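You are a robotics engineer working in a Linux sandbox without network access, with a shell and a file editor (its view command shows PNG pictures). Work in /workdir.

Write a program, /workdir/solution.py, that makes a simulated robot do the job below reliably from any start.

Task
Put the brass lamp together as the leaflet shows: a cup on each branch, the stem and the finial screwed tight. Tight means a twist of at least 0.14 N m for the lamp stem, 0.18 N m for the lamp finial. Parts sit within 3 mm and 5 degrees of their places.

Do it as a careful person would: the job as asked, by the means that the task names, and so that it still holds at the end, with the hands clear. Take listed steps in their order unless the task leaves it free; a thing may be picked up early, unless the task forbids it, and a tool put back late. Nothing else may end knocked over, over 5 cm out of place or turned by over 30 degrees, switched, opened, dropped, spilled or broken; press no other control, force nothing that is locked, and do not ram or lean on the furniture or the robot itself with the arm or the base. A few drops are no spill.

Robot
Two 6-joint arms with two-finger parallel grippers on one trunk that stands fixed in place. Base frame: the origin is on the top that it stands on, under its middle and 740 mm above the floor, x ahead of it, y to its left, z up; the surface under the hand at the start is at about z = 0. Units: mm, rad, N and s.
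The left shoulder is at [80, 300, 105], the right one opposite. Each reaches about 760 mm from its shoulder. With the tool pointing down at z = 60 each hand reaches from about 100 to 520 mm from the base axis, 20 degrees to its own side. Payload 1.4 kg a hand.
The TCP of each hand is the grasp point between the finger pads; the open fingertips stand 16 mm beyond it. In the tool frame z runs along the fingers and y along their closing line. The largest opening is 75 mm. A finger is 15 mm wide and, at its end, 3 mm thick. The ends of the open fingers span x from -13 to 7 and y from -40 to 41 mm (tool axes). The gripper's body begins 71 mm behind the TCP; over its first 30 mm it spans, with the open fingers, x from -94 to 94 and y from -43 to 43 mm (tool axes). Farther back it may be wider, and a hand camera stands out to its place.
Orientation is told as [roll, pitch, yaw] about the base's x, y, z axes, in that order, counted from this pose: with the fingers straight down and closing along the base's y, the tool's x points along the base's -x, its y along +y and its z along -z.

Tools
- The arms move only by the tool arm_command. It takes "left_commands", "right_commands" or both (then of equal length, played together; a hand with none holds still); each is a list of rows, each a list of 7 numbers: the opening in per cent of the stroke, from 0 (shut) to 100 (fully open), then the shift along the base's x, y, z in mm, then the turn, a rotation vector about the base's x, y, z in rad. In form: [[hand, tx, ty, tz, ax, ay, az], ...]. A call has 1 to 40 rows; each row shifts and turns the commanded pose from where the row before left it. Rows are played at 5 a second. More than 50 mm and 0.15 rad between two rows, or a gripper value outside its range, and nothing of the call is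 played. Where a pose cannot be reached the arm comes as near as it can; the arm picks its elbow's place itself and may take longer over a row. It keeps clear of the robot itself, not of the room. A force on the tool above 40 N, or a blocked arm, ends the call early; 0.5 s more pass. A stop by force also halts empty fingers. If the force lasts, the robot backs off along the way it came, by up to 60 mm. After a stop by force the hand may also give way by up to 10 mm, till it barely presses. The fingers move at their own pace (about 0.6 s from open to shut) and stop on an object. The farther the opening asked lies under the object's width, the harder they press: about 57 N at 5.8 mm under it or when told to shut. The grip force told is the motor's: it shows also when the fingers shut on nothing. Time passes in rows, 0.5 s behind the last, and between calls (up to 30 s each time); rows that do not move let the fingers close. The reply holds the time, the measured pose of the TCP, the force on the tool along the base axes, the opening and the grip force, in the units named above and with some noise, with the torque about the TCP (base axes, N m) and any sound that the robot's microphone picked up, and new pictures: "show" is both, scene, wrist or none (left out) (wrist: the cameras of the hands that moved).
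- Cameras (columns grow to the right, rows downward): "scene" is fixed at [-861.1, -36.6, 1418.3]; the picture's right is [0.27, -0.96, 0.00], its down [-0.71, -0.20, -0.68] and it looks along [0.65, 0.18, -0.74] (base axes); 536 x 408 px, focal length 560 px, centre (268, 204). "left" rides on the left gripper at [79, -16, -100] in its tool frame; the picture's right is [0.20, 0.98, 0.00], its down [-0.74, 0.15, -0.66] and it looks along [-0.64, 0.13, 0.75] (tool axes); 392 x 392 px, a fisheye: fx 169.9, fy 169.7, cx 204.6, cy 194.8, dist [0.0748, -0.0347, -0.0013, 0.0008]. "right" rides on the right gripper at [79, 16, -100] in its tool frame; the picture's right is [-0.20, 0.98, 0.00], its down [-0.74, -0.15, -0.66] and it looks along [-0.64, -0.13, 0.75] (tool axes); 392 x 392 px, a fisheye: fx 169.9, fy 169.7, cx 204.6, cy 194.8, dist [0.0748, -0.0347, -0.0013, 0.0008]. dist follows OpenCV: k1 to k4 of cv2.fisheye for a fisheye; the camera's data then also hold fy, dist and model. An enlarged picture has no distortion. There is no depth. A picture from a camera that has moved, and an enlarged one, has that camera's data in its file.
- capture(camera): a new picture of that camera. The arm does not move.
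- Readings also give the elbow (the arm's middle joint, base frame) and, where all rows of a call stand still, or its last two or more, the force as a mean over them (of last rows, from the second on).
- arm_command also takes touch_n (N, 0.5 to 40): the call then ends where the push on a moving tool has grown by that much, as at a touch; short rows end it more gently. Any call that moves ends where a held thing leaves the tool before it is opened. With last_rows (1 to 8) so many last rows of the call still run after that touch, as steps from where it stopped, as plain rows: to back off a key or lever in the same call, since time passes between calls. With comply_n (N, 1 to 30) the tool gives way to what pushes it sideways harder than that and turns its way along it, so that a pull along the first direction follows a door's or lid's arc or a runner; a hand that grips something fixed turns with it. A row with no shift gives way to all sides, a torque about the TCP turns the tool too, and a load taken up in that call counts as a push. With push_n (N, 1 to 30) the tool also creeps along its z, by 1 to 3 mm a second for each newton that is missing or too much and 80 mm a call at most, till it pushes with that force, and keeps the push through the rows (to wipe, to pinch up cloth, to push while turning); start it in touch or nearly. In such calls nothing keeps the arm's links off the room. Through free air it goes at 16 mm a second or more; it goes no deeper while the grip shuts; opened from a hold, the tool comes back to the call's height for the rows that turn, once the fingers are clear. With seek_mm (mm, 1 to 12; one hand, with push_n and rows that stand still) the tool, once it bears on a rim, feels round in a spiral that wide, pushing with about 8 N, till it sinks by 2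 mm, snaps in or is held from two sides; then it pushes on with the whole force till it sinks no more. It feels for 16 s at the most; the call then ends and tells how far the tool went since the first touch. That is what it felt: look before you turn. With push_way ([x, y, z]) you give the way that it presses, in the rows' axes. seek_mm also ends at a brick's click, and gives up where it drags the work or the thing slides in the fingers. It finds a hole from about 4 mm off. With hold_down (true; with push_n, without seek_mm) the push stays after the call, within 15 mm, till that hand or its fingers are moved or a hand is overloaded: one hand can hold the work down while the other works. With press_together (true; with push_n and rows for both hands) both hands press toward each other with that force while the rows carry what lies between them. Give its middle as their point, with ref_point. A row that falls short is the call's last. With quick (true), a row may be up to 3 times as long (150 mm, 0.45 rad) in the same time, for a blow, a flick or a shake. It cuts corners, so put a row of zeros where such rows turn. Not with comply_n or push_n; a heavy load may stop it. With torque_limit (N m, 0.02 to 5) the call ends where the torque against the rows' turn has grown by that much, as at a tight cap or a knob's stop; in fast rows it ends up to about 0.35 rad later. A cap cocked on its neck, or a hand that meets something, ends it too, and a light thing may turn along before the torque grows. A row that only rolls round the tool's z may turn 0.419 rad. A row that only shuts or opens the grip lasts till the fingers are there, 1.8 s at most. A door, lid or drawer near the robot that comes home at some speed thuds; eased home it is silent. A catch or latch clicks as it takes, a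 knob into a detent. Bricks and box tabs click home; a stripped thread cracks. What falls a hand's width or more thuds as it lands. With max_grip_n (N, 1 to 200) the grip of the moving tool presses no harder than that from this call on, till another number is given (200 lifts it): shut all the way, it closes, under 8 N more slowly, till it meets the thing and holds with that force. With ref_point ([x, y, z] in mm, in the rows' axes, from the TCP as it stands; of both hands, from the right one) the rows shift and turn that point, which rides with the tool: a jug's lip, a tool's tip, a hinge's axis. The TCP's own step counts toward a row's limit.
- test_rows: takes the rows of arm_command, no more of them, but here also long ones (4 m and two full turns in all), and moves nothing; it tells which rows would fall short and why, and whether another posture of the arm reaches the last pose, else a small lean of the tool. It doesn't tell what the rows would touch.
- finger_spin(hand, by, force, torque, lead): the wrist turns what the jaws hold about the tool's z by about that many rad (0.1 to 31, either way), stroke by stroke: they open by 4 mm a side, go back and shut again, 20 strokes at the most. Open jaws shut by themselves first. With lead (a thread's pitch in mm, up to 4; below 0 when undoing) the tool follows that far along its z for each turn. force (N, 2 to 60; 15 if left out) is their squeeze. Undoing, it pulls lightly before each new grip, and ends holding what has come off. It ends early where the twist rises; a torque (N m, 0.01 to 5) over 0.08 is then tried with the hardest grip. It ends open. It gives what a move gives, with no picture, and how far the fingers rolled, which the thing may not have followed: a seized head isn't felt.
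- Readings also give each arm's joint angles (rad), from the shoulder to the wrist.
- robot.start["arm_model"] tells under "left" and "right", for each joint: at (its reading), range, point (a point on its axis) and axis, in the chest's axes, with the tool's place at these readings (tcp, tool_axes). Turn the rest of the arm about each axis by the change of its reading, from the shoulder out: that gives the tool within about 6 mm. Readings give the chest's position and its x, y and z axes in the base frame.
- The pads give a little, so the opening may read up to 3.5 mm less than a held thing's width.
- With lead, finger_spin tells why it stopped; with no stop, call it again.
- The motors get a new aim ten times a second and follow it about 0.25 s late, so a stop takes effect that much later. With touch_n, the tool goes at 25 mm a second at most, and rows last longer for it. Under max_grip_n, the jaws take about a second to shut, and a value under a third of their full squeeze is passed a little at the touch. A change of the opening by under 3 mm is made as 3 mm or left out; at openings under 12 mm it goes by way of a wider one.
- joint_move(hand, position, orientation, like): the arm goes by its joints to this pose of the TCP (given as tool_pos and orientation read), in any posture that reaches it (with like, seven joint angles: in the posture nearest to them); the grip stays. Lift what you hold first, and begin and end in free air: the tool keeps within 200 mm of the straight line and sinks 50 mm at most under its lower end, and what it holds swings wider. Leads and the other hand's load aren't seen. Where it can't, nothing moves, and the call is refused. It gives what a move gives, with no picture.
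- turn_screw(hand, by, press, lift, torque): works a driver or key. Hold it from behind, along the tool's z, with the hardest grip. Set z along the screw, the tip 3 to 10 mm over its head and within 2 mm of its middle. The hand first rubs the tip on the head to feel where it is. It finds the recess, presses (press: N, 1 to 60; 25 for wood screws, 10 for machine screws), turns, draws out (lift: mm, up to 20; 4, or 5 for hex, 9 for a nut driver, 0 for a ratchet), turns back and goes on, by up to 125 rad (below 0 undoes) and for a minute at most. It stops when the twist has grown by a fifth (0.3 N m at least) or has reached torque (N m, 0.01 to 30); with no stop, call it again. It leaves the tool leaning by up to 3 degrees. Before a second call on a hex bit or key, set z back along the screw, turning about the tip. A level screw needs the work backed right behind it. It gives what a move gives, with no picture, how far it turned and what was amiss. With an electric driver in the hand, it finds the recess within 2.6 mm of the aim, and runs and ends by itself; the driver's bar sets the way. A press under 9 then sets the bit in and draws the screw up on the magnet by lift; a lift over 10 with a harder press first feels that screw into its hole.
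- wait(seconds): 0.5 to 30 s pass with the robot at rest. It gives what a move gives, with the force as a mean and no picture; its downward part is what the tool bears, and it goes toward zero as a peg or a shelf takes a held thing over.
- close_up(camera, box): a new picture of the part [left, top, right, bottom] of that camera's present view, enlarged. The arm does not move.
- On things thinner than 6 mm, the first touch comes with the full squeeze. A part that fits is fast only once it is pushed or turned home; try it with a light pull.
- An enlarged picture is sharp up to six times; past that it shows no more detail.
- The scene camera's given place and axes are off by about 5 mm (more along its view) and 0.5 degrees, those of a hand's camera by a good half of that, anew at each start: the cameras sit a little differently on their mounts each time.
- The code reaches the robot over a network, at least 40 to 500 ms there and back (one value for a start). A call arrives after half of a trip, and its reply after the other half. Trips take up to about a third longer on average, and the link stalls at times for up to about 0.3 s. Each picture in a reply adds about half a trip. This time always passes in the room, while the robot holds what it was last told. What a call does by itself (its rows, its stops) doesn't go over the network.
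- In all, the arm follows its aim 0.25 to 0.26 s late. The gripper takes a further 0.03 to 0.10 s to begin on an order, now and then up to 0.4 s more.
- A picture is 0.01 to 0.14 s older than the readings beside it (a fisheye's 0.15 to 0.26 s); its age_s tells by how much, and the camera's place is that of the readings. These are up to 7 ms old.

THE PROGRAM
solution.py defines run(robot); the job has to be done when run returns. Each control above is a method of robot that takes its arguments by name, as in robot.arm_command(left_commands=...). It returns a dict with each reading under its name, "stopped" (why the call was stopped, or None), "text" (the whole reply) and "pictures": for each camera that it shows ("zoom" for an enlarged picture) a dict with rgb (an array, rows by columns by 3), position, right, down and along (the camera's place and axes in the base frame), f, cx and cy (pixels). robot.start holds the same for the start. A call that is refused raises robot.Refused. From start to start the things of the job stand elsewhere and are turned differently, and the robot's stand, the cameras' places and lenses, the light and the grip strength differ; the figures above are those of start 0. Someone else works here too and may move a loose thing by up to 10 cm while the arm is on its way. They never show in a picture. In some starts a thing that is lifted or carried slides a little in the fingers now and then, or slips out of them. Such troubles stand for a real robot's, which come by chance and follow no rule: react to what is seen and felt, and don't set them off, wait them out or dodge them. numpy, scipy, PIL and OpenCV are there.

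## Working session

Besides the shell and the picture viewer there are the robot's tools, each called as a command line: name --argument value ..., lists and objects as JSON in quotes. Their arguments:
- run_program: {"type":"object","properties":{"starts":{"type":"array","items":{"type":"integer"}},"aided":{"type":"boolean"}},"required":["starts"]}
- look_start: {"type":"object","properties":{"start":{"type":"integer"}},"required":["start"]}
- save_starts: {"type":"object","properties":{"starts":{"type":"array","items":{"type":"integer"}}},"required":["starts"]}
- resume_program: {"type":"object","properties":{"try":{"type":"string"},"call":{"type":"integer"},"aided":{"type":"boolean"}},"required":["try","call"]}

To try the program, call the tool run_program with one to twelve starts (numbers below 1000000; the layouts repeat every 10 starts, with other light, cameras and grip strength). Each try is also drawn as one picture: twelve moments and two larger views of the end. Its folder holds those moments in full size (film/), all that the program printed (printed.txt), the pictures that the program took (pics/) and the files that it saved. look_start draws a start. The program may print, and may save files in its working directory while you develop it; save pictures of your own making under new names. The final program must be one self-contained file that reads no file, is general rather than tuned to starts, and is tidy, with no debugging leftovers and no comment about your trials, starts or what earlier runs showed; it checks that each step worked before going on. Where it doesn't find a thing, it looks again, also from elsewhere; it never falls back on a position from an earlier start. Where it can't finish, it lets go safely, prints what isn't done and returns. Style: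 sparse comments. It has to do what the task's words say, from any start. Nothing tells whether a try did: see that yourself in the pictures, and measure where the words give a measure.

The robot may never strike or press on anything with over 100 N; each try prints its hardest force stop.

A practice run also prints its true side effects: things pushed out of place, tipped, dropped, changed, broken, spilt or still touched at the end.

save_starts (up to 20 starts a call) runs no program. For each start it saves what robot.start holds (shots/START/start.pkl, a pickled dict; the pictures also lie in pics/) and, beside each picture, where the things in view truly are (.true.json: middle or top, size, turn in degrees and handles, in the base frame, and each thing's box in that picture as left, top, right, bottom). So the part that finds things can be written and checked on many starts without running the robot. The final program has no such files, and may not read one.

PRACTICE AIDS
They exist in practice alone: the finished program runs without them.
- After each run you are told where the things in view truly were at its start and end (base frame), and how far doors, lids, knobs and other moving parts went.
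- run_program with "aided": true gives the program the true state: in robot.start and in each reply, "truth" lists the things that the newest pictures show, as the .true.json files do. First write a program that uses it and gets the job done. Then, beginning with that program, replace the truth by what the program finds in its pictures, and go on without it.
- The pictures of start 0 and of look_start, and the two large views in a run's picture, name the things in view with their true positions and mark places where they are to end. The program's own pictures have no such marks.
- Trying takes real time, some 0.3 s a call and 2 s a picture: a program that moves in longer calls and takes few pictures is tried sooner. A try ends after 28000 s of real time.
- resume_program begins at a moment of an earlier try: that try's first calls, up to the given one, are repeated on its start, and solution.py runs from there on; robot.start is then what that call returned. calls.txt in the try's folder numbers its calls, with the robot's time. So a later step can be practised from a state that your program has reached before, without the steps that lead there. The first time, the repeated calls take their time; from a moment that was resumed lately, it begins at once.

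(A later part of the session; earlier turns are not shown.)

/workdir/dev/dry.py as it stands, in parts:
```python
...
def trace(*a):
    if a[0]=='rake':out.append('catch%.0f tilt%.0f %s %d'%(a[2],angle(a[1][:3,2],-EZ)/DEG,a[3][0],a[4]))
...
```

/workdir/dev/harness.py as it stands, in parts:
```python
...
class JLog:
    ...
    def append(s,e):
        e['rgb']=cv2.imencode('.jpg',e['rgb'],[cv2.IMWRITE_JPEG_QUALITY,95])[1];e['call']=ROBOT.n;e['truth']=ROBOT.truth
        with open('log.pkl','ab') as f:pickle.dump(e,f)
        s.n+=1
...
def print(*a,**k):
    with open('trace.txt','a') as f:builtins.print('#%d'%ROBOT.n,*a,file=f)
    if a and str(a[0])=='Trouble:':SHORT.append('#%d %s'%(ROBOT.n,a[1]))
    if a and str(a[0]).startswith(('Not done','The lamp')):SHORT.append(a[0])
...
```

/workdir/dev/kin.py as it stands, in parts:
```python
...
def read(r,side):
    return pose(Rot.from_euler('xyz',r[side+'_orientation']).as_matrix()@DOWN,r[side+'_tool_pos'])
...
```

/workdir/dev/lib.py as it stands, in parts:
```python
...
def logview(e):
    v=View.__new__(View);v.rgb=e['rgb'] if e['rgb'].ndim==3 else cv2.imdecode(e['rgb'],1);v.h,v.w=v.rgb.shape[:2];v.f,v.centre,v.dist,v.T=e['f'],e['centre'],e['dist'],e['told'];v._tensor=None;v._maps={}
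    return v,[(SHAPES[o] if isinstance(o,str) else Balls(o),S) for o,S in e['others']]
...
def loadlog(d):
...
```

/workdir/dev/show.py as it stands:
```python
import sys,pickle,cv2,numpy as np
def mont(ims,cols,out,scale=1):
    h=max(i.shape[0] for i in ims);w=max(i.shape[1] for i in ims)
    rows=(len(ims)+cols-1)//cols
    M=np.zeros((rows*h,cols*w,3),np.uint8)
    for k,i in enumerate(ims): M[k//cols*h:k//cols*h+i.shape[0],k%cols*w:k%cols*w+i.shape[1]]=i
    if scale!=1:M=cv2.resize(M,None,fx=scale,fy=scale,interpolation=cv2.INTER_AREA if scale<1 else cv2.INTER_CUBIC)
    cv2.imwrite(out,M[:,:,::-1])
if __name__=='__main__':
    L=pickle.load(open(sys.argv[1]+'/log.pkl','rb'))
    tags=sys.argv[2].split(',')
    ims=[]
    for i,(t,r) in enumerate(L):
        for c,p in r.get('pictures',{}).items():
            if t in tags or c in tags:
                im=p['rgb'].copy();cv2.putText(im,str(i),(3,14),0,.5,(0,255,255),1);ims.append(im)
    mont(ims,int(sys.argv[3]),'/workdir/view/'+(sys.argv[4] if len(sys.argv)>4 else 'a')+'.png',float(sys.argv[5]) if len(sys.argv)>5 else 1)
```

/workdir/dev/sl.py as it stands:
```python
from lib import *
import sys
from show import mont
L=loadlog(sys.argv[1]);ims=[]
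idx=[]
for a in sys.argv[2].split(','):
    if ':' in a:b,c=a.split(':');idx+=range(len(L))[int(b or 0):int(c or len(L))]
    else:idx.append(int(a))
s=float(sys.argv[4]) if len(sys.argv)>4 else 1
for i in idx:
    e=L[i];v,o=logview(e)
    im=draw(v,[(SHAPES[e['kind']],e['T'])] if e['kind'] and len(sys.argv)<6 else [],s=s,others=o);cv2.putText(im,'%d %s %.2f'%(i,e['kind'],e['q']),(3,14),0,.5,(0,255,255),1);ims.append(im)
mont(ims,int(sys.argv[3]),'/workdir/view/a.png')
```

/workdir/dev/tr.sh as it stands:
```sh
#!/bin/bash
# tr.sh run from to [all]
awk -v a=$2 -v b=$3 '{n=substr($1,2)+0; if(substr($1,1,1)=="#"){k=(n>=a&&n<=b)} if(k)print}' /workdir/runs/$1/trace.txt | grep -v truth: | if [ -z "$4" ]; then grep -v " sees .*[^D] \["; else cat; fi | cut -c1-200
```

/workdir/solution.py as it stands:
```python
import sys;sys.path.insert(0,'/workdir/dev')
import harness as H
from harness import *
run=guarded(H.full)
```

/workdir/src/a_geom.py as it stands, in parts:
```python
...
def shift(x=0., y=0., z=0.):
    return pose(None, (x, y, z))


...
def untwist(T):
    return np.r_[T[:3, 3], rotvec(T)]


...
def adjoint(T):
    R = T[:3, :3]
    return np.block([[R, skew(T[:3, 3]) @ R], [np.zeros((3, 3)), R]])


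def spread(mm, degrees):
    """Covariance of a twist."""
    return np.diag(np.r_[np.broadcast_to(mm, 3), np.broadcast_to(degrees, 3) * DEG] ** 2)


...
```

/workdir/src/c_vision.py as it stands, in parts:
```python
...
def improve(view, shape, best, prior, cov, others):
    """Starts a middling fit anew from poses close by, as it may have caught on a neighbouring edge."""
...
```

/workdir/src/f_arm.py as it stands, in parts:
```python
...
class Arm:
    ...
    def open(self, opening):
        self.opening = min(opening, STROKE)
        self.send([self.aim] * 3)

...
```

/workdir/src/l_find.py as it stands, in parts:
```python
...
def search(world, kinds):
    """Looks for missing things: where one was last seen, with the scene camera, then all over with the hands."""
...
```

run_program --starts '[116,122,125,127,119,114]' --aided true

```text
start 116: the program ran to its end; ended at 1334 s after 1050 calls; force stops 0; side effects: none; picture: runs/040_start116/film.png
truly, at the start (base frame, mm): lamp foot middle [330.0, 50.0, 60.0], turned -90.0 degrees; lamp branch middle [240.0, 342.0, 29.0], turned 172.0 degrees; oil cup middle [144.0, -121.0, 16.0], turned -124.0 degrees; lamp branch middle [137.0, 202.0, 21.0], turned -143.0 degrees; oil cup middle [169.0, 40.0, 16.0], turned 6.0 degrees; lamp branch middle [447.0, 286.0, 21.0], turned 63.0 degrees; oil cup middle [428.0, -344.0, 16.0], turned 90.0 degrees; lamp branch middle [231.0, 150.0, 21.0], turned 90.0 degrees; oil cup middle [369.0, -140.0, 16.0], turned -160.0 degrees; lamp branch middle [484.0, 5.0, 21.0], turned 133.0 degrees; oil cup middle [306.0, -223.0, 16.0], turned -156.0 degrees; drip dish middle [463.0, 93.0, 5.0], turned -134.0 degrees; ball spacer middle [473.0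, 411.0, 11.0], turned 76.0 degrees; oil bowl middle [537.0, -231.0, 11.0], turned -99.0 degrees; lamp stem middle [304.0, 486.0, 14.0], turned 135.0 degrees; lamp finial middle [455.0, 179.0, 13.0], turned 93.0 degrees
truly, at the end (base frame, mm): lamp foot middle [330.0, 50.0, 60.0], turned -90.0 degrees; lamp branch middle [289.0, 107.0, 112.0], turned 126.0 degrees; oil cup middle [268.0, 137.0, 138.0], turned -81.0 degrees; lamp branch middle [397.0, 28.0, 112.0], turned -18.0 degrees; oil cup middle [393.0, 137.0, 138.0], turned 13.0 degrees; lamp branch middle [329.0, -20.0, 112.0], turned -90.0 degrees; oil cup middle [228.0, 17.0, 138.0], turned 156.0 degrees; lamp branch middle [371.0, 107.0, 112.0], turned 54.0 degrees; oil cup middle [433.0, 17.0, 138.0], turned -163.0 degrees; lamp branch middle [263.0, 28.0, 112.0], turned -162.0 degrees; oil cup middle [329.0, -58.0, 138.0], turned -148.0 degrees; drip dish middle [330.0, 50.0, 189.0], turned -96.0 degrees; ball spacer middle [331.0, 50.0, 205.0], turned 23.0 degrees; oil bowl middle [330.0, 50.0, 227.0], turned -63.0 degrees; lamp stem middle [330.0, 50.0, 179.0], turned 142.0 degrees; lamp finial middle [330.0, 50.0, 267.0], turned 23.0 degrees
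calls 1050 time 1334 real 1226 cpu 97; #132 the branch has moved; The lamp is assembled.

start 122: the program ran to its end; ended at 1336 s after 1053 calls; force stops 0; side effects: none; picture: runs/040_start122/film.png
truly, at the start (base frame, mm): lamp foot middle [389.0, 156.0, 60.0], turned -137.0 degrees; lamp branch middle [796.0, 356.0, 21.0], turned 41.0 degrees; oil cup middle [230.0, 98.0, 16.0], turned 23.0 degrees; lamp branch middle [333.0, 360.0, 21.0], turned 20.0 degrees; oil cup middle [179.0, 227.0, 16.0], turned -7.0 degrees; lamp branch middle [576.0, 158.0, 21.0], turned 150.0 degrees; oil cup middle [181.0, -152.0, 16.0], turned -161.0 degrees; lamp branch middle [663.0, 507.0, 21.0], turned -67.0 degrees; oil cup middle [432.0, 15.0, 16.0], turned 38.0 degrees; lamp branch middle [446.0, 287.0, 21.0], turned 113.0 degrees; oil cup middle [286.0, 257.0, 16.0], turned 97.0 degrees; drip dish middle [295.0, -29.0, 5.0], turned 180.0 degrees; ball spacer middle [406.0, 488.0, 11.0], turned -175.0 degrees; oil bowl middle [266.0, -239.0, 11.0], turned 81.0 degrees; lamp stem middle [690.0, 349.0, 14.0], turned -113.0 degrees; lamp finial middle [806.0, 266.0, 13.0], turned -18.0 degrees
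truly, at the end (base frame, mm): lamp foot middle [389.0, 156.0, 60.0], turned -138.0 degrees; lamp branch middle [459.0, 164.0, 112.0], turned 6.0 degrees; oil cup middle [434.0, 58.0, 138.0], turned 22.0 degrees; lamp branch middle [404.0, 225.0, 112.0], turned 78.0 degrees; oil cup middle [310.0, 84.0, 138.0], turned -62.0 degrees; lamp branch middle [328.0, 191.0, 112.0], turned 150.0 degrees; oil cup middle [496.0, 168.0, 138.0], turned -102.0 degrees; lamp branch middle [419.0, 92.0, 112.0], turned -66.0 degrees; oil cup middle [411.0, 261.0, 138.0], turned -50.0 degrees; lamp branch middle [337.0, 109.0, 112.0], turned -138.0 degrees; oil cup middle [297.0, 209.0, 138.0], turned 136.0 degrees; drip dish middle [389.0, 156.0, 189.0], turned -151.0 degrees; ball spacer middle [390.0, 156.0, 205.0], turned 126.0 degrees; oil bowl middle [390.0, 156.0, 227.0], turned 116.0 degrees; lamp stem middle [389.0, 156.0, 179.0], turned 45.0 degrees; lamp finial middle [389.0, 156.0, 267.0], turned -4.0 degrees
calls 1053 time 1335 real 1220 cpu 96; The lamp is assembled.

start 125: the program ran to its end; ended at 1214 s after 1014 calls; force stops 0; side effects: none; picture: runs/040_start125/film.png
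truly, at the start (base frame, mm): lamp foot middle [382.0, 190.0, 60.0], turned -138.0 degrees; lamp branch middle [703.0, 477.0, 21.0], turned -128.0 degrees; oil cup middle [486.0, 56.0, 16.0], turned -71.0 degrees; lamp branch middle [320.0, 344.0, 21.0], turned -33.0 degrees; oil cup middle [295.0, 3.0, 16.0], turned 52.0 degrees; lamp branch middle [494.0, 243.0, 21.0], turned -40.0 degrees; oil cup middle [110.0, 133.0, 16.0], turned 123.0 degrees; lamp branch middle [530.0, 455.0, 34.0], turned -109.0 degrees; oil cup middle [249.0, 269.0, 16.0], turned 35.0 degrees; lamp branch middle [620.0, 373.0, 21.0], turned -134.0 degrees; oil cup middle [122.0, -66.0, 16.0], turned 128.0 degrees; drip dish middle [250.0, 142.0, 5.0], turned -140.0 degrees; ball spacer middle [557.0, 130.0, 11.0], turned -76.0 degrees; oil bowl middle [177.0, 35.0, 11.0], turned 36.0 degrees; lamp stem middle [419.0, 493.0, 14.0], turned 5.0 degrees; lamp finial middle [800.0, 355.0, 13.0], turned -137.0 degrees
truly, at the end (base frame, mm): lamp foot middle [382.0, 190.0, 60.0], turned -138.0 degrees; lamp branch middle [330.0, 143.0, 112.0], turned -138.0 degrees; oil cup middle [403.0, 296.0, 138.0], turned -68.0 degrees; lamp branch middle [396.0, 259.0, 112.0], turned 78.0 degrees; oil cup middle [489.0, 203.0, 138.0], turned 97.0 degrees; lamp branch middle [452.0, 198.0, 112.0], turned 6.0 degrees; oil cup middle [289.0, 245.0, 138.0], turned 154.0 degrees; lamp branch middle [411.0, 126.0, 112.0], turned -66.0 degrees; oil cup middle [303.0, 118.0, 138.0], turned 46.0 degrees; lamp branch middle [321.0, 225.0, 112.0], turned 150.0 degrees; oil cup middle [426.0, 92.0, 138.0], turned 174.0 degrees; drip dish middle [382.0, 191.0, 189.0], turned -149.0 degrees; ball spacer middle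 [382.0, 191.0, 205.0], turned -121.0 degrees; oil bowl middle [383.0, 191.0, 227.0], turned 76.0 degrees; lamp stem middle [382.0, 190.0, 179.0], turned 157.0 degrees; lamp finial middle [382.0, 190.0, 267.0], turned 145.0 degrees
calls 1014 time 1213 real 1197 cpu 86; #519 the stem has moved; The lamp is assembled.

start 127: the program ran to its end; ended at 1536 s after 1028 calls; force stops 0; side effects: none; picture: runs/040_start127/film.png
truly, at the start (base frame, mm): lamp foot middle [339.0, 156.0, 60.0], turned -135.0 degrees; lamp branch middle [565.0, 420.0, 33.0], turned -157.0 degrees; oil cup middle [297.0, 270.0, 16.0], turned -46.0 degrees; lamp branch middle [306.0, 468.0, 21.0], turned 16.0 degrees; oil cup middle [109.0, -62.0, 16.0], turned -65.0 degrees; lamp branch middle [707.0, 249.0, 21.0], turned -53.0 degrees; oil cup middle [124.0, 173.0, 16.0], turned 162.0 degrees; lamp branch middle [210.0, 234.0, 21.0], turned 98.0 degrees; oil cup middle [397.0, 1.0, 16.0], turned -178.0 degrees; lamp branch middle [563.0, 190.0, 21.0], turned 98.0 degrees; oil cup middle [154.0, 20.0, 16.0], turned -54.0 degrees; drip dish middle [288.0, -65.0, 5.0], turned 128.0 degrees; ball spacer middle [479.0, 132.0, 11.0], turned -94.0 degrees; oil bowl middle [308.0, -226.0, 11.0], turned 46.0 degrees; lamp stem middle [586.0, 306.0, 14.0], turned 11.0 degrees; lamp finial middle [445.0, 217.0, 13.0], turned 102.0 degrees
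truly, at the end (base frame, mm): lamp foot middle [339.0, 155.0, 60.0], turned -135.0 degrees; lamp branch middle [351.0, 225.0, 112.0], turned 81.0 degrees; oil cup middle [358.0, 261.0, 138.0], turned -58.0 degrees; lamp branch middle [409.0, 166.0, 112.0], turned 9.0 degrees; oil cup middle [446.0, 171.0, 138.0], turned 8.0 degrees; lamp branch middle [371.0, 93.0, 112.0], turned -63.0 degrees; oil cup middle [244.0, 204.0, 138.0], turned 165.0 degrees; lamp branch middle [290.0, 106.0, 112.0], turned -135.0 degrees; oil cup middle [264.0, 79.0, 138.0], turned 154.0 degrees; lamp branch middle [277.0, 187.0, 112.0], turned 153.0 degrees; oil cup middle [388.0, 60.0, 138.0], turned -25.0 degrees; drip dish middle [340.0, 156.0, 189.0], turned 162.0 degrees; ball spacer middle [340.0, 155.0, 205.0], turned 51.0 degrees; oil bowl middle [340.0, 155.0, 227.0], turned 81.0 degrees; lamp stem middle [339.0, 155.0, 179.0], turned 164.0 degrees; lamp finial middle [339.0, 155.0, 267.0], turned 28.0 degrees
calls 1028 time 1532 real 1350 cpu 93; #155 the branch has moved; The lamp is assembled.

start 119: the program ran to its end; ended at 1496 s after 1107 calls; force stops 0; side effects: none; picture: runs/040_start119/film.png
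truly, at the start (base frame, mm): lamp foot middle [365.0, 209.0, 60.0], turned 38.0 degrees; lamp branch middle [599.0, 278.0, 21.0], turned 52.0 degrees; oil cup middle [398.0, 79.0, 16.0], turned -53.0 degrees; lamp branch middle [648.0, 492.0, 21.0], turned 140.0 degrees; oil cup middle [22.0, -115.0, 16.0], turned 21.0 degrees; lamp branch middle [306.0, 396.0, 21.0], turned -46.0 degrees; oil cup middle [106.0, -25.0, 16.0], turned -73.0 degrees; lamp branch middle [212.0, 341.0, 21.0], turned -41.0 degrees; oil cup middle [219.0, -12.0, 16.0], turned 123.0 degrees; lamp branch middle [713.0, 387.0, 21.0], turned 32.0 degrees; oil cup middle [-11.0, 129.0, 16.0], turned -47.0 degrees; drip dish middle [530.0, 165.0, 5.0], turned 82.0 degrees; ball spacer middle [340.0, 12.0, 11.0], turned 65.0 degrees; oil bowl middle [295.0, -229.0, 11.0], turned -124.0 degrees; lamp stem middle [214.0, 208.0, 14.0], turned 144.0 degrees; lamp finial middle [624.0, 208.0, 13.0], turned 129.0 degrees
truly, at the end (base frame, mm): lamp foot middle [363.0, 209.0, 60.0], turned 37.0 degrees; lamp branch middle [421.0, 168.0, 112.0], turned -35.0 degrees; oil cup middle [328.0, 311.0, 138.0], turned -156.0 degrees; lamp branch middle [341.0, 275.0, 112.0], turned 109.0 degrees; oil cup middle [332.0, 106.0, 138.0], turned 107.0 degrees; lamp branch middle [293.0, 207.0, 112.0], turned -179.0 degrees; oil cup middle [256.0, 206.0, 138.0], turned 13.0 degrees; lamp branch middle [342.0, 142.0, 112.0], turned -107.0 degrees; oil cup middle [449.0, 274.0, 138.0], turned -176.0 degrees; lamp branch middle [419.0, 251.0, 112.0], turned 37.0 degrees; oil cup middle [451.0, 146.0, 138.0], turned 21.0 degrees; drip dish middle [362.0, 209.0, 189.0], turned 144.0 degrees; ball spacer middle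 [363.0, 209.0, 205.0], turned 79.0 degrees; oil bowl middle [363.0, 209.0, 227.0], turned -83.0 degrees; lamp stem middle [363.0, 209.0, 179.0], turned 170.0 degrees; lamp finial middle [363.0, 209.0, 267.0], turned 28.0 degrees
calls 1107 time 1493 real 1364 cpu 96; #111 left hand out of reach, approached as far as the arm can; The lamp is assembled.

start 114: the program ran to its end; ended at 1567 s after 1078 calls; force stops 0; side effects: none; picture: runs/040_start114/film.png
truly, at the start (base frame, mm): lamp foot middle [410.0, 156.0, 60.0], turned -135.0 degrees; lamp branch middle [761.0, 364.0, 21.0], turned 141.0 degrees; oil cup middle [268.0, 168.0, 16.0], turned -120.0 degrees; lamp branch middle [662.0, 557.0, 21.0], turned 123.0 degrees; lamp branch middle [519.0, 485.0, 21.0], turned -35.0 degrees; oil cup middle [207.0, 235.0, 16.0], turned -72.0 degrees; lamp branch middle [564.0, 154.0, 21.0], turned -42.0 degrees; oil cup middle [490.0, 37.0, 16.0], turned -65.0 degrees; lamp branch middle [252.0, 334.0, 21.0], turned -14.0 degrees; oil cup middle [251.0, -1.0, 16.0], turned 158.0 degrees; drip dish middle [338.0, 256.0, 5.0], turned -28.0 degrees; ball spacer middle [420.0, 487.0, 11.0], turned 59.0 degrees; oil bowl middle [321.0, -226.0, 11.0], turned 125.0 degrees; lamp stem middle [482.0, 243.0, 16.0], turned 113.0 degrees; lamp finial middle [663.0, 269.0, 13.0], turned 142.0 degrees; branch holder middle [559.0, 389.0, 13.0], turned -135.0 degrees
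truly, at the end (base frame, mm): lamp foot middle [410.0, 156.0, 60.0], turned -135.0 degrees; lamp branch middle [348.0, 188.0, 112.0], turned 153.0 degrees; oil cup middle [517.0, 172.0, 138.0], turned -147.0 degrees; lamp branch middle [422.0, 225.0, 112.0], turned 81.0 degrees; oil cup middle [429.0, 262.0, 138.0], turned -85.0 degrees; lamp branch middle [360.0, 106.0, 112.0], turned -135.0 degrees; oil cup middle [334.0, 80.0, 138.0], turned -120.0 degrees; lamp branch middle [480.0, 167.0, 112.0], turned 9.0 degrees; oil cup middle [315.0, 204.0, 138.0], turned -176.0 degrees; lamp branch middle [442.0, 93.0, 112.0], turned -63.0 degrees; oil cup middle [458.0, 60.0, 138.0], turned 178.0 degrees; drip dish middle [410.0, 156.0, 189.0], turned 39.0 degrees; ball spacer middle [410.0, 156.0, 205.0], turned 17.0 degrees; oil bowl middle [411.0, 156.0, 227.0], turned 166.0 degrees; lamp stem middle [410.0, 156.0, 179.0], turned -149.0 degrees; lamp finial middle [410.0, 156.0, 267.0], turned 81.0 degrees
calls 1078 time 1563 real 1374 cpu 115; #122 the branch cannot be set down as it is held; The lamp is assembled.
```

```bash
cd /workdir/dev; ./tr.sh 040_start119 90 150 | cut -c1-170 | head -40; echo; ./tr.sh 040_start114 95 150 | cut -c1-170| head -30; cd ../runs;  for d in 040_start*; do echo -n "$d: "; awk '/calibrated/{exit} / (left|right) sees foot/{printf "%s/%s ", substr($6,3), substr($8,2)}' $d/trace.txt | cut -c1-130; done; grep -h "twist" 040_start1{16,22}/trace.txt | awk '{printf "%s:%s ", $3,$4}' | cut -c1-1500
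```

```text
#90 gripped 5.6 5.2 53.1
#92 in hand [-3.46  0.42 -3.23 -2.05  4.95 -0.76] 4.7 [ 0.3  0.1 -1. ]
#109 lined up [24.45 18.3   0.12]
#110 lowered 16 0 [21.7  16.45  0.13] [11.    3.84 15.23] [ 0.08 -0.34 -0.05]
#111 Trouble: left hand out of reach, approached as far as the arm can
#113 --- checkpoint 113 t=124 cpu=26
#113 scores [[-30, -30, -30, -30, -30]]
#113 carry left branch [255. 204. 142.] to [377. 562.   1.] False 23.4 4.7
#128 --- checkpoint 128 t=144 cpu=27
#128 scores [[21.0, 22.0, 17.0, -30.0, -30.0], [24.0, -30.0, -30.0, -30.0, 25.0], [20.0, 28.0, 27.0, 20.0, 12.0], [26.0, 21.0, -30.0, 10.0, 27.0], [26.0, 24.0, 19.0, 22.0
#128 carry left branch [340. 540.  21.] to [334. 208.  87.] True 26.8 5.6
#139 gripped 5.6 5.2 52.7
#141 in hand [ 0.35 -0.09 -0.39 -0.11 -0.3  -0.05] 5.2 [-0.4  1.5 -1.7]

#97  [62] identify 670.0 308.0 8.0 branch1p 0.66(q0.71 s0.43) branch1p 0.63(q0.71 s0.33) branch1 0.52(q0.51 s0.43)
#98 --- checkpoint 98 t=138 cpu=27
#98 carry left branch [670. 308.   8.] to [236. 477.   3.] False -11.7 7.1
#111 gripped 7.1 6.6 13.9
#115 in hand [  3.24  15.51  -3.09  -0.71  -2.85 -12.15] 6.5 [ 0.   0.1 -1.7]
#122 Trouble: the branch cannot be set down as it is held
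#124 doubt branch [518. 487.  20.] 0.0
#131  [80] identify 421.0 512.0 0.0 branch1 0.87(q0.70 s0.81)
#132  [82] identify 298.0 464.0 -0.0 branch1p 0.63(q0.71 s0.33) branch1 0.20(q0.27 s0.33) branch1 0.18(q0.26 s0.33)
#132 --- checkpoint 132 t=188 cpu=35
#132 carry left branch [304. 538.  -9.] to [120.  17.   1.] False 21.3 6.6
040_start114: .66/2.4 .67/1.4 .69/2.2 .65/1.1 .69/2.0 .68/1.8 .71/1.8 .69/0.7 .71/1.1 .70/1.0 
040_start116: .68/1.9 .70/1.2 .70/1.2 .71/1.2 .69/1.1 .70/1.2 .70/1.6 .68/1.1 .70/1.5 .66/1.3 
040_start119: .60/2.2 .64/2.7 .60/1.8 .65/3.2 .62/2.2 .67/1.7 .67/1.7 .67/2.6 .66/1.0 .65/2.0 
040_start122: .63/2.3 .68/1.9 .61/1.5 .67/1.1 .67/1.5 .65/1.8 .68/1.1 .67/1.6 .68/1.4 .67/2.1 
040_start125: .66/1.0 .70/2.4 .69/1.0 .70/1.5 .70/1.8 .70/2.3 .69/1.2 .65/1.3 .71/1.2 .68/2.3 
040_start127: .67/1.4 .70/1.9 .65/2.4 .68/1.7 .67/1.7 .67/1.6 .63/1.4 .69/1.9 .68/1.5 .70/1.9 
37:0.24 40:0.15 44:0.44 45:0.49 4:0.12 7:0.14 10:0.12 14:0.12 18:0.16 21:0.2 24:0.27 28:0.27 31:0.3 52:0.18 56:0.22 59:0.54 61:0.5 101:0.12 105:0.1 108:0.12 4:0.17 7:0.15 10:0.14 14:0.14 18:0.13 21:0.15 24:0.24 28:0.22 31:0.31 33:0.28 36:0.32 
```

```bash
cd /workdir/dev; cat build.py
```

```text
import glob,re,sys
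parts=[open(f).read().strip('\n') for f in sorted(glob.glob('/workdir/src/[a-z]_*.py'))]
text='\n\n\n'.join(parts)+'\n'
text=re.sub(r'^ *trace\(.*\n','',text,flags=re.M)
compile(text,'solution','exec')
out=sys.argv[1] if len(sys.argv)>1 else '/workdir/solution.py'
open(out,'w').write(text);print(len(text.split('\n')),'lines ->',out)
```

```bash
cd /workdir/dev; ./tr.sh 040_start119 80 113 all | cut -c1-170 ; grep -n "^1\(0[0-9]\|1[0-2]\)\b" ../runs/040_start119/calls.txt | cut -c1-150 | head -14; echo; ./tr.sh 040_start114 98 150 all| cut -c1-170| head -50; grep truth: ../runs/040_start114/trace.txt | sed -n 2,5p | cut -c1-300
```

```text
#81  [56] left sees branch q0.72 n283 s2.0  [-1.3 -0.9  0.5] [-0.2  0.4  0.1]
#83  [57] left sees branch q0.70 n283 s1.1  [-0.5 -0.1 -0.5] [-0.1  0.1  0. ]
#85  [58] left sees branch q0.70 n282 s0.6  [-0.2 -0.1 -0.1] [-0.  0.  0.]
#87  [59] left sees branch q0.71 n282 s0.4  [-0.  -0.1  0. ] [-0.   0.1  0. ]
#90 gripped 5.6 5.2 53.1
#92  [60] left sees branch q0.50 n253 s3.8  [-3.9  0.5 -3.6] [-2.1  5.2 -0.9]
#92  [61] left sees branch q0.50 n254 s4.0  [-3.8  0.3 -4.3] [-2.1  5.  -0.8]
#92 in hand [-3.46  0.42 -3.23 -2.05  4.95 -0.76] 4.7 [ 0.3  0.1 -1. ]
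#95  [62] left sees branch q0.46 n252 s1.4  [-0.4  0.1 -0.5] [0.7 0.3 0.2]
#96  [63] left sees foot q0.64 n757 s2.8  [-1.8 -1.6  0.4] [-0.2  0.3 -0.3]
#97  [64] scene sees foot q0.74 n151 s0.8  [-0.2  0.5  1.3] [0.  0.1 0. ]
#100  [65] scene sees branch q0.61 n137 s2.5  [ 2.4 -0.8  4.4] [ 0.3  0.1 -0.2]
#100  [66] scene sees foot q0.77 n144 s0.6  [-0.3  0.3  1.3] [0.1 0.  0. ]
#101  [67] left sees branch q0.46 n255 s1.1  [-0.1 -0.  -0.5] [ 0.2 -0.1  0.1]
#101  [68] left sees foot q0.68 n734 s3.0  [-0.8  0.7 -0.5] [ 0.1  0.  -0.1]
#104  [69] scene sees branch q0.64 n132 s2.2  [ -4.4   1.2 -11.4] [ 0.  -0.2  0.2]
#104  [70] scene sees foot q0.77 n139 s0.7  [-0.3  0.4  1.3] [0.1 0.  0. ]
#105  [71] left sees branch q0.46 n254 s0.7  [-0.1 -0.  -0.4] [ 0.1 -0.1  0.1]
#105  [72] left sees foot q0.65 n727 s11.5  [-1.4  2.  -3.4] [ 0.3  0.  -0.1]
#105  [73] left sees foot q0.67 n731 s1.5  [-2.   2.4 -3.9] [ 0.6  0.4 -0. ]
#109 lined up [24.45 18.3   0.12]
#110 lowered 16 0 [21.7  16.45  0.13] [11.    3.84 15.23] [ 0.08 -0.34 -0.05]
#111 Trouble: left hand out of reach, approached as far as the arm can
#113 --- checkpoint 113 t=124 cpu=26
#113 scores [[-30, -30, -30, -30, -30]]
#113 carry left branch [255. 204. 142.] to [377. 562.   1.] False 23.4 4.7
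100:100 106.2 s close_up
101:101 106.6 s close_up
102:102 107.8 s arm_command
103:103 109.0 s arm_command
104:104 109.1 s close_up
105:105 109.5 s close_up
106:106 111.0 s arm_command
107:107 112.1 s arm_command
108:108 113.8 s arm_command
109:109 115.8 s arm_command
110:110 119.0 s arm_command
111:111 122.2 s arm_command
112:112 124.4 s wait

#98 --- checkpoint 98 t=138 cpu=27
#98 carry left branch [670. 308.   8.] to [236. 477.   3.] False -11.7 7.1
#101  [64] left sees branch q0.69 n330 s1.6  [ 0.9  0.4 -1.4] [-0.1 -0.5 -0.2]
#103  [65] left sees branch q0.69 n322 s4.4  [-1.1  0.   2.3] [-0.1  0.1 -0.1]
#103  [66] left sees branch q0.69 n322 s1.3  [-1.2  0.1  2.3] [-0.1  0.2 -0.1]
#105  [67] left sees branch q0.68 n330 s0.9  [-0.2  0.1  0.4] [-0. -0. -0.]
#107  [68] left sees branch q0.68 n333 s0.7  [-0.2 -0.2  0.2] [-0. -0.  0.]
#111 gripped 7.1 6.6 13.9
#113  [69] left sees branch q0.27 n332 s2.4 BAD [-0.8  3.1  1.2] [-1.7 -0.7 -2.3]
#114  [70] scene sees branch q0.75 n313 s3.6  [ 1.6 24.9  0.5] [ -0.4  -3.2 -11.7]
#114  [71] scene sees branch q0.75 n315 s3.5  [ 1.7 24.6  0.4] [ -0.4  -3.2 -11.7]
#115  [72] left sees branch q0.67 n328 s1.8  [0.3 2.8 1.4] [-0.3  0.2 -0.7]
#115 in hand [  3.24  15.51  -3.09  -0.71  -2.85 -12.15] 6.5 [ 0.   0.1 -1.7]
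#118  [73] left sees branch q0.11 n329 s3.5 BAD [ 1.  -3.4 -1.1] [-0.9 -0.8  1.8]
#119  [74] scene sees branch q0.16 n340 s3.9 BAD [-11.3  -4.6  39.5] [ 9.2 18.4  0.5]
#120  [75] left sees branch q0.17 n324 s2.3 BAD [  2.4 -12.   -3.7] [-5.2 -2.   4. ]
#121  [76] scene sees branch q0.28 n335 s4.1 BAD [-12.8  -2.1  62.4] [28.3 35.2 -1.1]
#122  [77] left sees branch q0.44 n261 s5.9  [-58.1  30.4 126.1] [24.9 66.8 -3.8]
#122  [78] left sees branch q0.47 n284 s5.3  [-54.9  31.4 117.1] [27.2 62.6 -6.1]
#122 Trouble: the branch cannot be set down as it is held
#124 doubt branch [518. 487.  20.] 0.0
#125  [79] scene sees branch q0.07 n344 s2.1 BAD [5.9 1.9 1.2] [ 2.6 -2.8 -0.6]
#131  [80] identify 421.0 512.0 0.0 branch1 0.87(q0.70 s0.81)
#131  [81] scene sees branch q0.70 n342 s0.7  [-0.8  5.5 -0.2] [ 0.  -0.   0.1]
#132  [82] identify 298.0 464.0 -0.0 branch1p 0.63(q0.71 s0.33) branch1 0.20(q0.27 s0.33) branch1 0.18(q0.26 s0.33)
#132  [83] scene sees branch q0.76 n299 s0.3  [-2.4 -3.3  2.8] [0.1 0.1 0.2]
#132 --- checkpoint 132 t=188 cpu=35
#132 carry left branch [304. 538.  -9.] to [120.  17.   1.] False 21.3 6.6
#135  [84] left sees branch q0.27 n287 s0.6 BAD [-1.6  0.1  0.6] [0.2 0.5 0.3]
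#136  [85] scene sees branch q0.43 n139 s2.9 BAD [  2.6  16.8 -15.3] [ 6.8 -3.8 -0.2]
#137  [86] left sees branch q0.36 n161 s1.7 BAD [-20.2   5.6  26.1] [ 2.3 11.2 -0.5]
#138  [87] scene sees branch q0.53 n146 s1.9  [  4.5  21.1 -15.4] [ -4.   -4.3 -10.4]
#139  [88] left sees branch q0.18 n217 s3.4 BAD [ 9.  -7.8 10.6] [ 0.7 -0.4  1.3]
#142  [89] left sees branch q0.17 n239 s2.2 BAD [-1.8 -0.9 -3.2] [ 1.2 -0.3  0.8]
#146  [90] left sees branch q0.10 n294 s3.7 BAD [ -6.2 -11.   -0. ] [-0.1  0.1  0.5]
#147  [91] left sees branch q0.23 n286 s3.8 BAD [  5.3 -12.7  -2.7] [ 0.7 -0.5 -4.1]
#148  [92] scene sees branch q0.24 n124 s3.0 BAD [-10.6   8.8   1.4] [  1.8   0.  -13.4]
#149  [93] left sees branch q0.38 n287 s3.3 BAD [  5.  -16.1  -8. ] [ 7.  -3.   1.4]
#150  [94] scene sees branch q0.29 n224 s3.9 BAD [22.8 -2.   3.9] [ 5.9  4.2 -6.9]
#80 truth: stem [-3. -3. -5.] t0.93p
#89 truth: stem [-3. -3. -5.] t0.93p
#98 truth: stem [-2. -3. -5.] t0.93p
#132 truth: MISS branch[305. 473.  17.] stem [-2. -3. -5.] t0.93p
```

```bash
cd /workdir/dev; python sl.py ../runs/040_start119 59,61,62,65,69,71,73,74 4 .8; cp ../view/a.png ../view/b.png; python sl.py ../runs/040_start114 68,72,73,74,78,84,87,93 4 .8
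```

```text
(no output)
```

View /workdir/view/b.png

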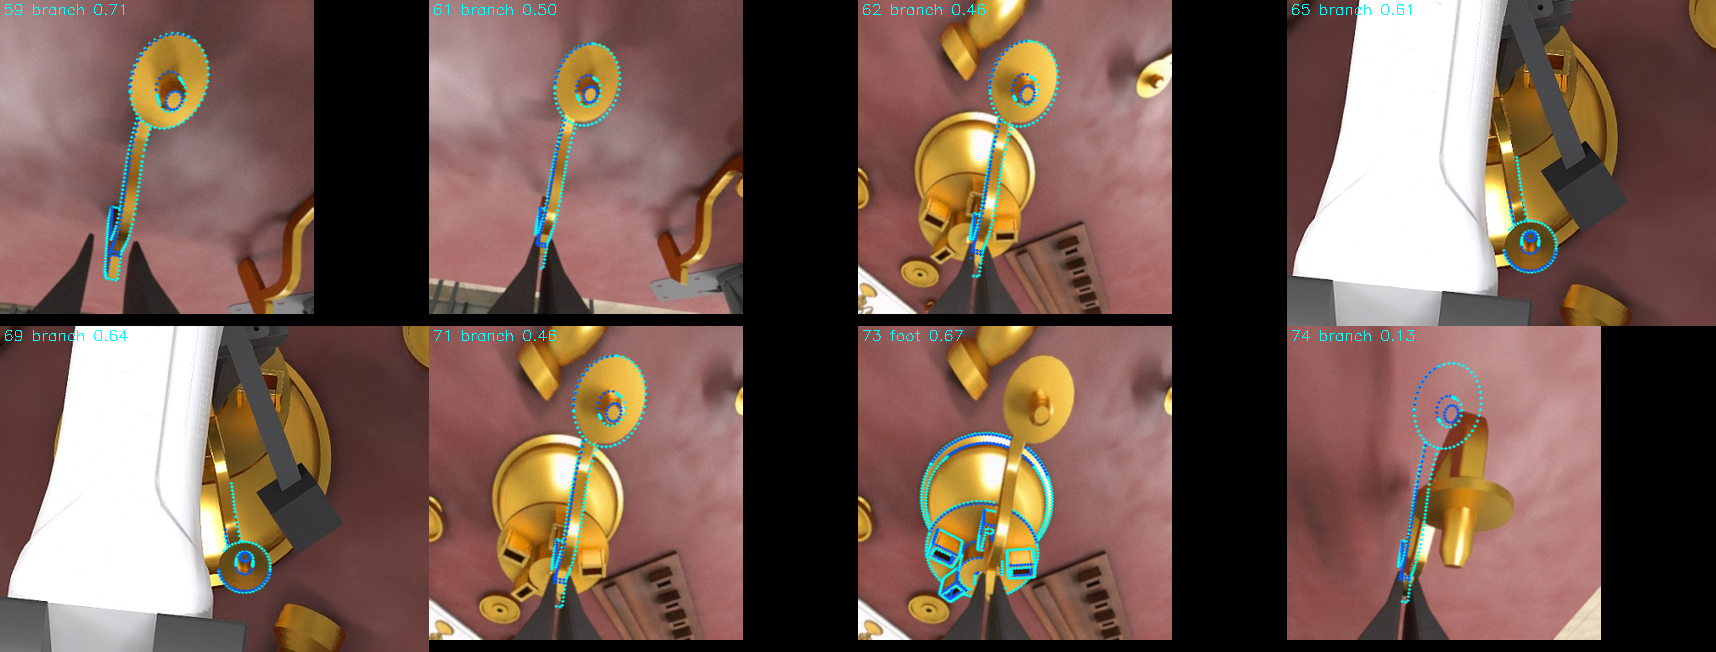

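View /workdir/view/a.png

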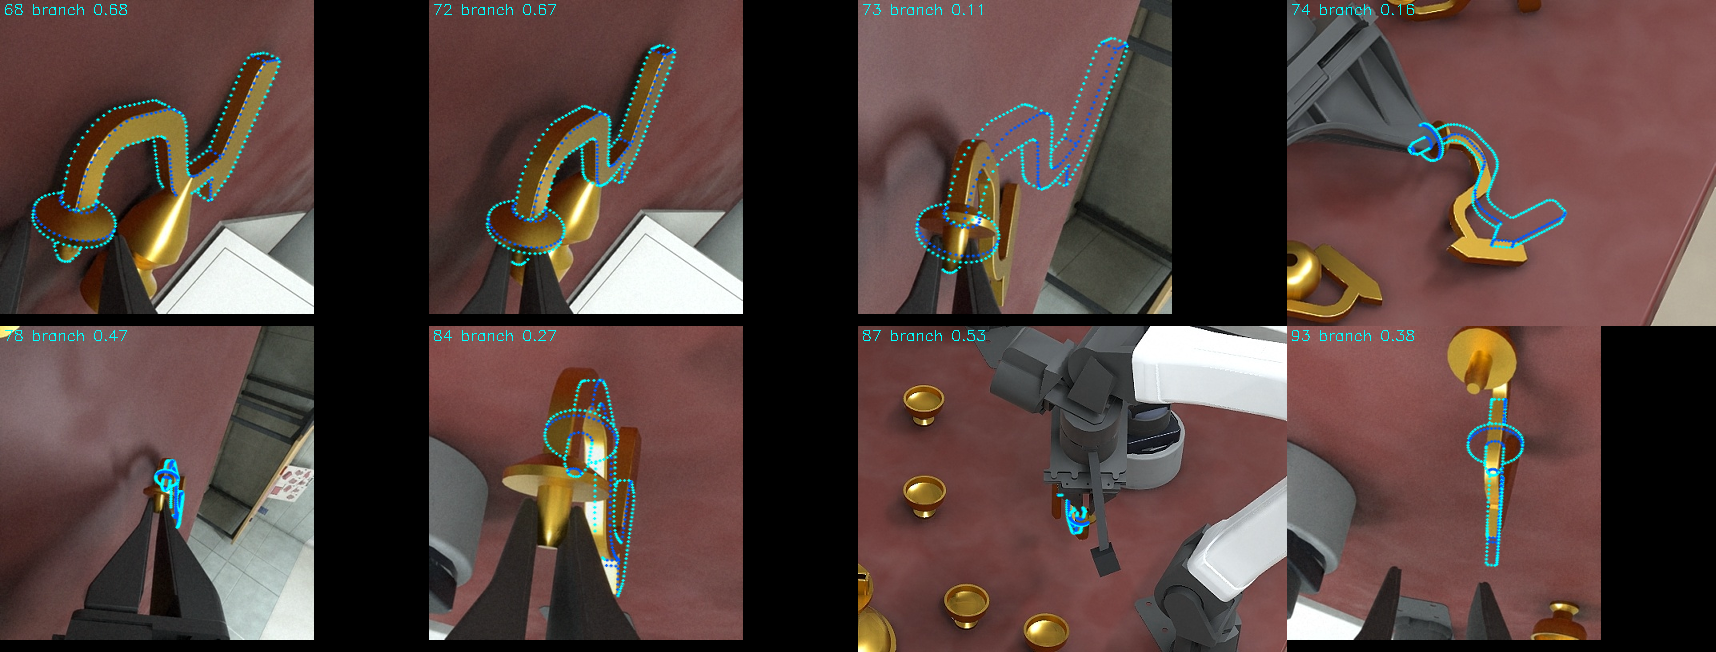

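```bash
cd /workdir/dev; export OMP_NUM_THREADS=1; cat > t_q.py <<'EOF'
import glob,re,numpy as np,collections
D=collections.defaultdict(list)
for d in sorted(glob.glob('../runs/0(3[689]|40)_start*'.replace('(3[689]|40)','[34][0689]'))):
    try:lines=open(d+'/trace.txt').read().split('\n')
    except:continue
    held=None;pend=None
    for l in lines:
        if ' carry ' in l:pend=l.split()[3]
        if ' gripped ' in l and pend:held=pend
        if ' placed ' in l or 'checkpoint' in l or 'lowered' in l:held=None;pend=None if 'lowered' not in l else None
        m=re.search(r'(left|right) sees (\w+) q([\d.]+) n(\d+)',l)
        if m and held==m[2]:D[m[2]].append(float(m[3]))
        if ' carry ' in l:pend=l.split()[3]
for k,v in D.items():print(k,len(v),np.percentile(v,[1,3,5,10,25,50,75]).round(2))
EOF
python t_q.py
```

```text
branch 567 [0.26 0.44 0.5  0.61 0.66 0.69 0.72]
cup 487 [0.56 0.58 0.6  0.61 0.66 0.71 0.74]
stem 145 [0.31 0.53 0.6  0.65 0.69 0.73 0.75]
dish 97 [0.62 0.63 0.63 0.65 0.66 0.68 0.7 ]
spacer 127 [0.29 0.32 0.34 0.44 0.73 0.77 0.8 ]
bowl 99 [0.2  0.62 0.62 0.63 0.64 0.65 0.66]
finial 148 [0.31 0.55 0.6  0.62 0.67 0.73 0.76]
```

```bash
cd /workdir/dev; export OMP_NUM_THREADS=1; cat > t2.py <<'EOF'
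from lib import *
L=loadlog('../runs/040_start119')
mount=None
for i in (60,62,67,71):
    e=L[i];v,o=logview(e);sh=SHAPES['branch']
    prior=L[60]['prior']
    cam=np.array([[.2,-.74,-.64,79],[.98,.15,.13,-16],[0,-.66,.75,-100],[0,0,0,1]]);u,_,w=np.linalg.svd(cam[:3,:3]);cam[:3,:3]=u@w
    A=adjoint(inv(cam@prior)@shift(0,0,9))
    for mm,dg in((.4,1.5),(3,9),(6,24)):
        cov=spread(1.2,2)+A@spread(mm*np.array([1,.3,1]),dg*np.array([.35,1,.35]))@A.T
        f=fit(v,sh,prior,cov,o);g=improve(v,sh,f,prior,cov,o)
        print(i,mm,'%.2f %.2f'%(f.quality,g.quality),untwist(inv(prior)@g.T)/[1,1,1,DEG,DEG,DEG])
EOF
python t2.py
```

```text
60 0.4 0.48 0.48 [-4.06  0.54 -2.57 -2.15  5.56 -0.81]
60 3 0.62 0.68 [ -1.83  -0.17 -13.9   -0.67   1.07  -0.19]
60 6 0.70 0.70 [ -1.23  -0.21 -15.69  -0.41   0.1   -0.11]
62 0.4 0.45 0.45 [-3.96  0.68 -3.51 -0.79  5.33 -0.31]
62 3 0.61 0.61 [ -1.85  -0.01 -13.67  -0.1    1.15   0.07]
62 6 0.63 0.63 [ -1.13  -0.08 -15.75   0.2   -0.03   0.21]
67 0.4 0.44 0.44 [-4.27  0.73 -2.62 -1.11  5.97 -0.5 ]
67 3 0.62 0.62 [ -1.91  -0.18 -13.4    0.36   1.28   0.43]
67 6 0.64 0.64 [ -1.35  -0.27 -15.18   0.5    0.33   0.51]
71 0.4 0.44 0.44 [-4.24  0.54 -2.44 -1.18  5.92 -0.34]
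71 3 0.62 0.62 [ -1.86  -0.31 -13.36   0.13   1.22   0.43]
71 6 0.64 0.64 [ -0.98  -0.34 -16.02  -0.69  -0.24  -0.03]
```

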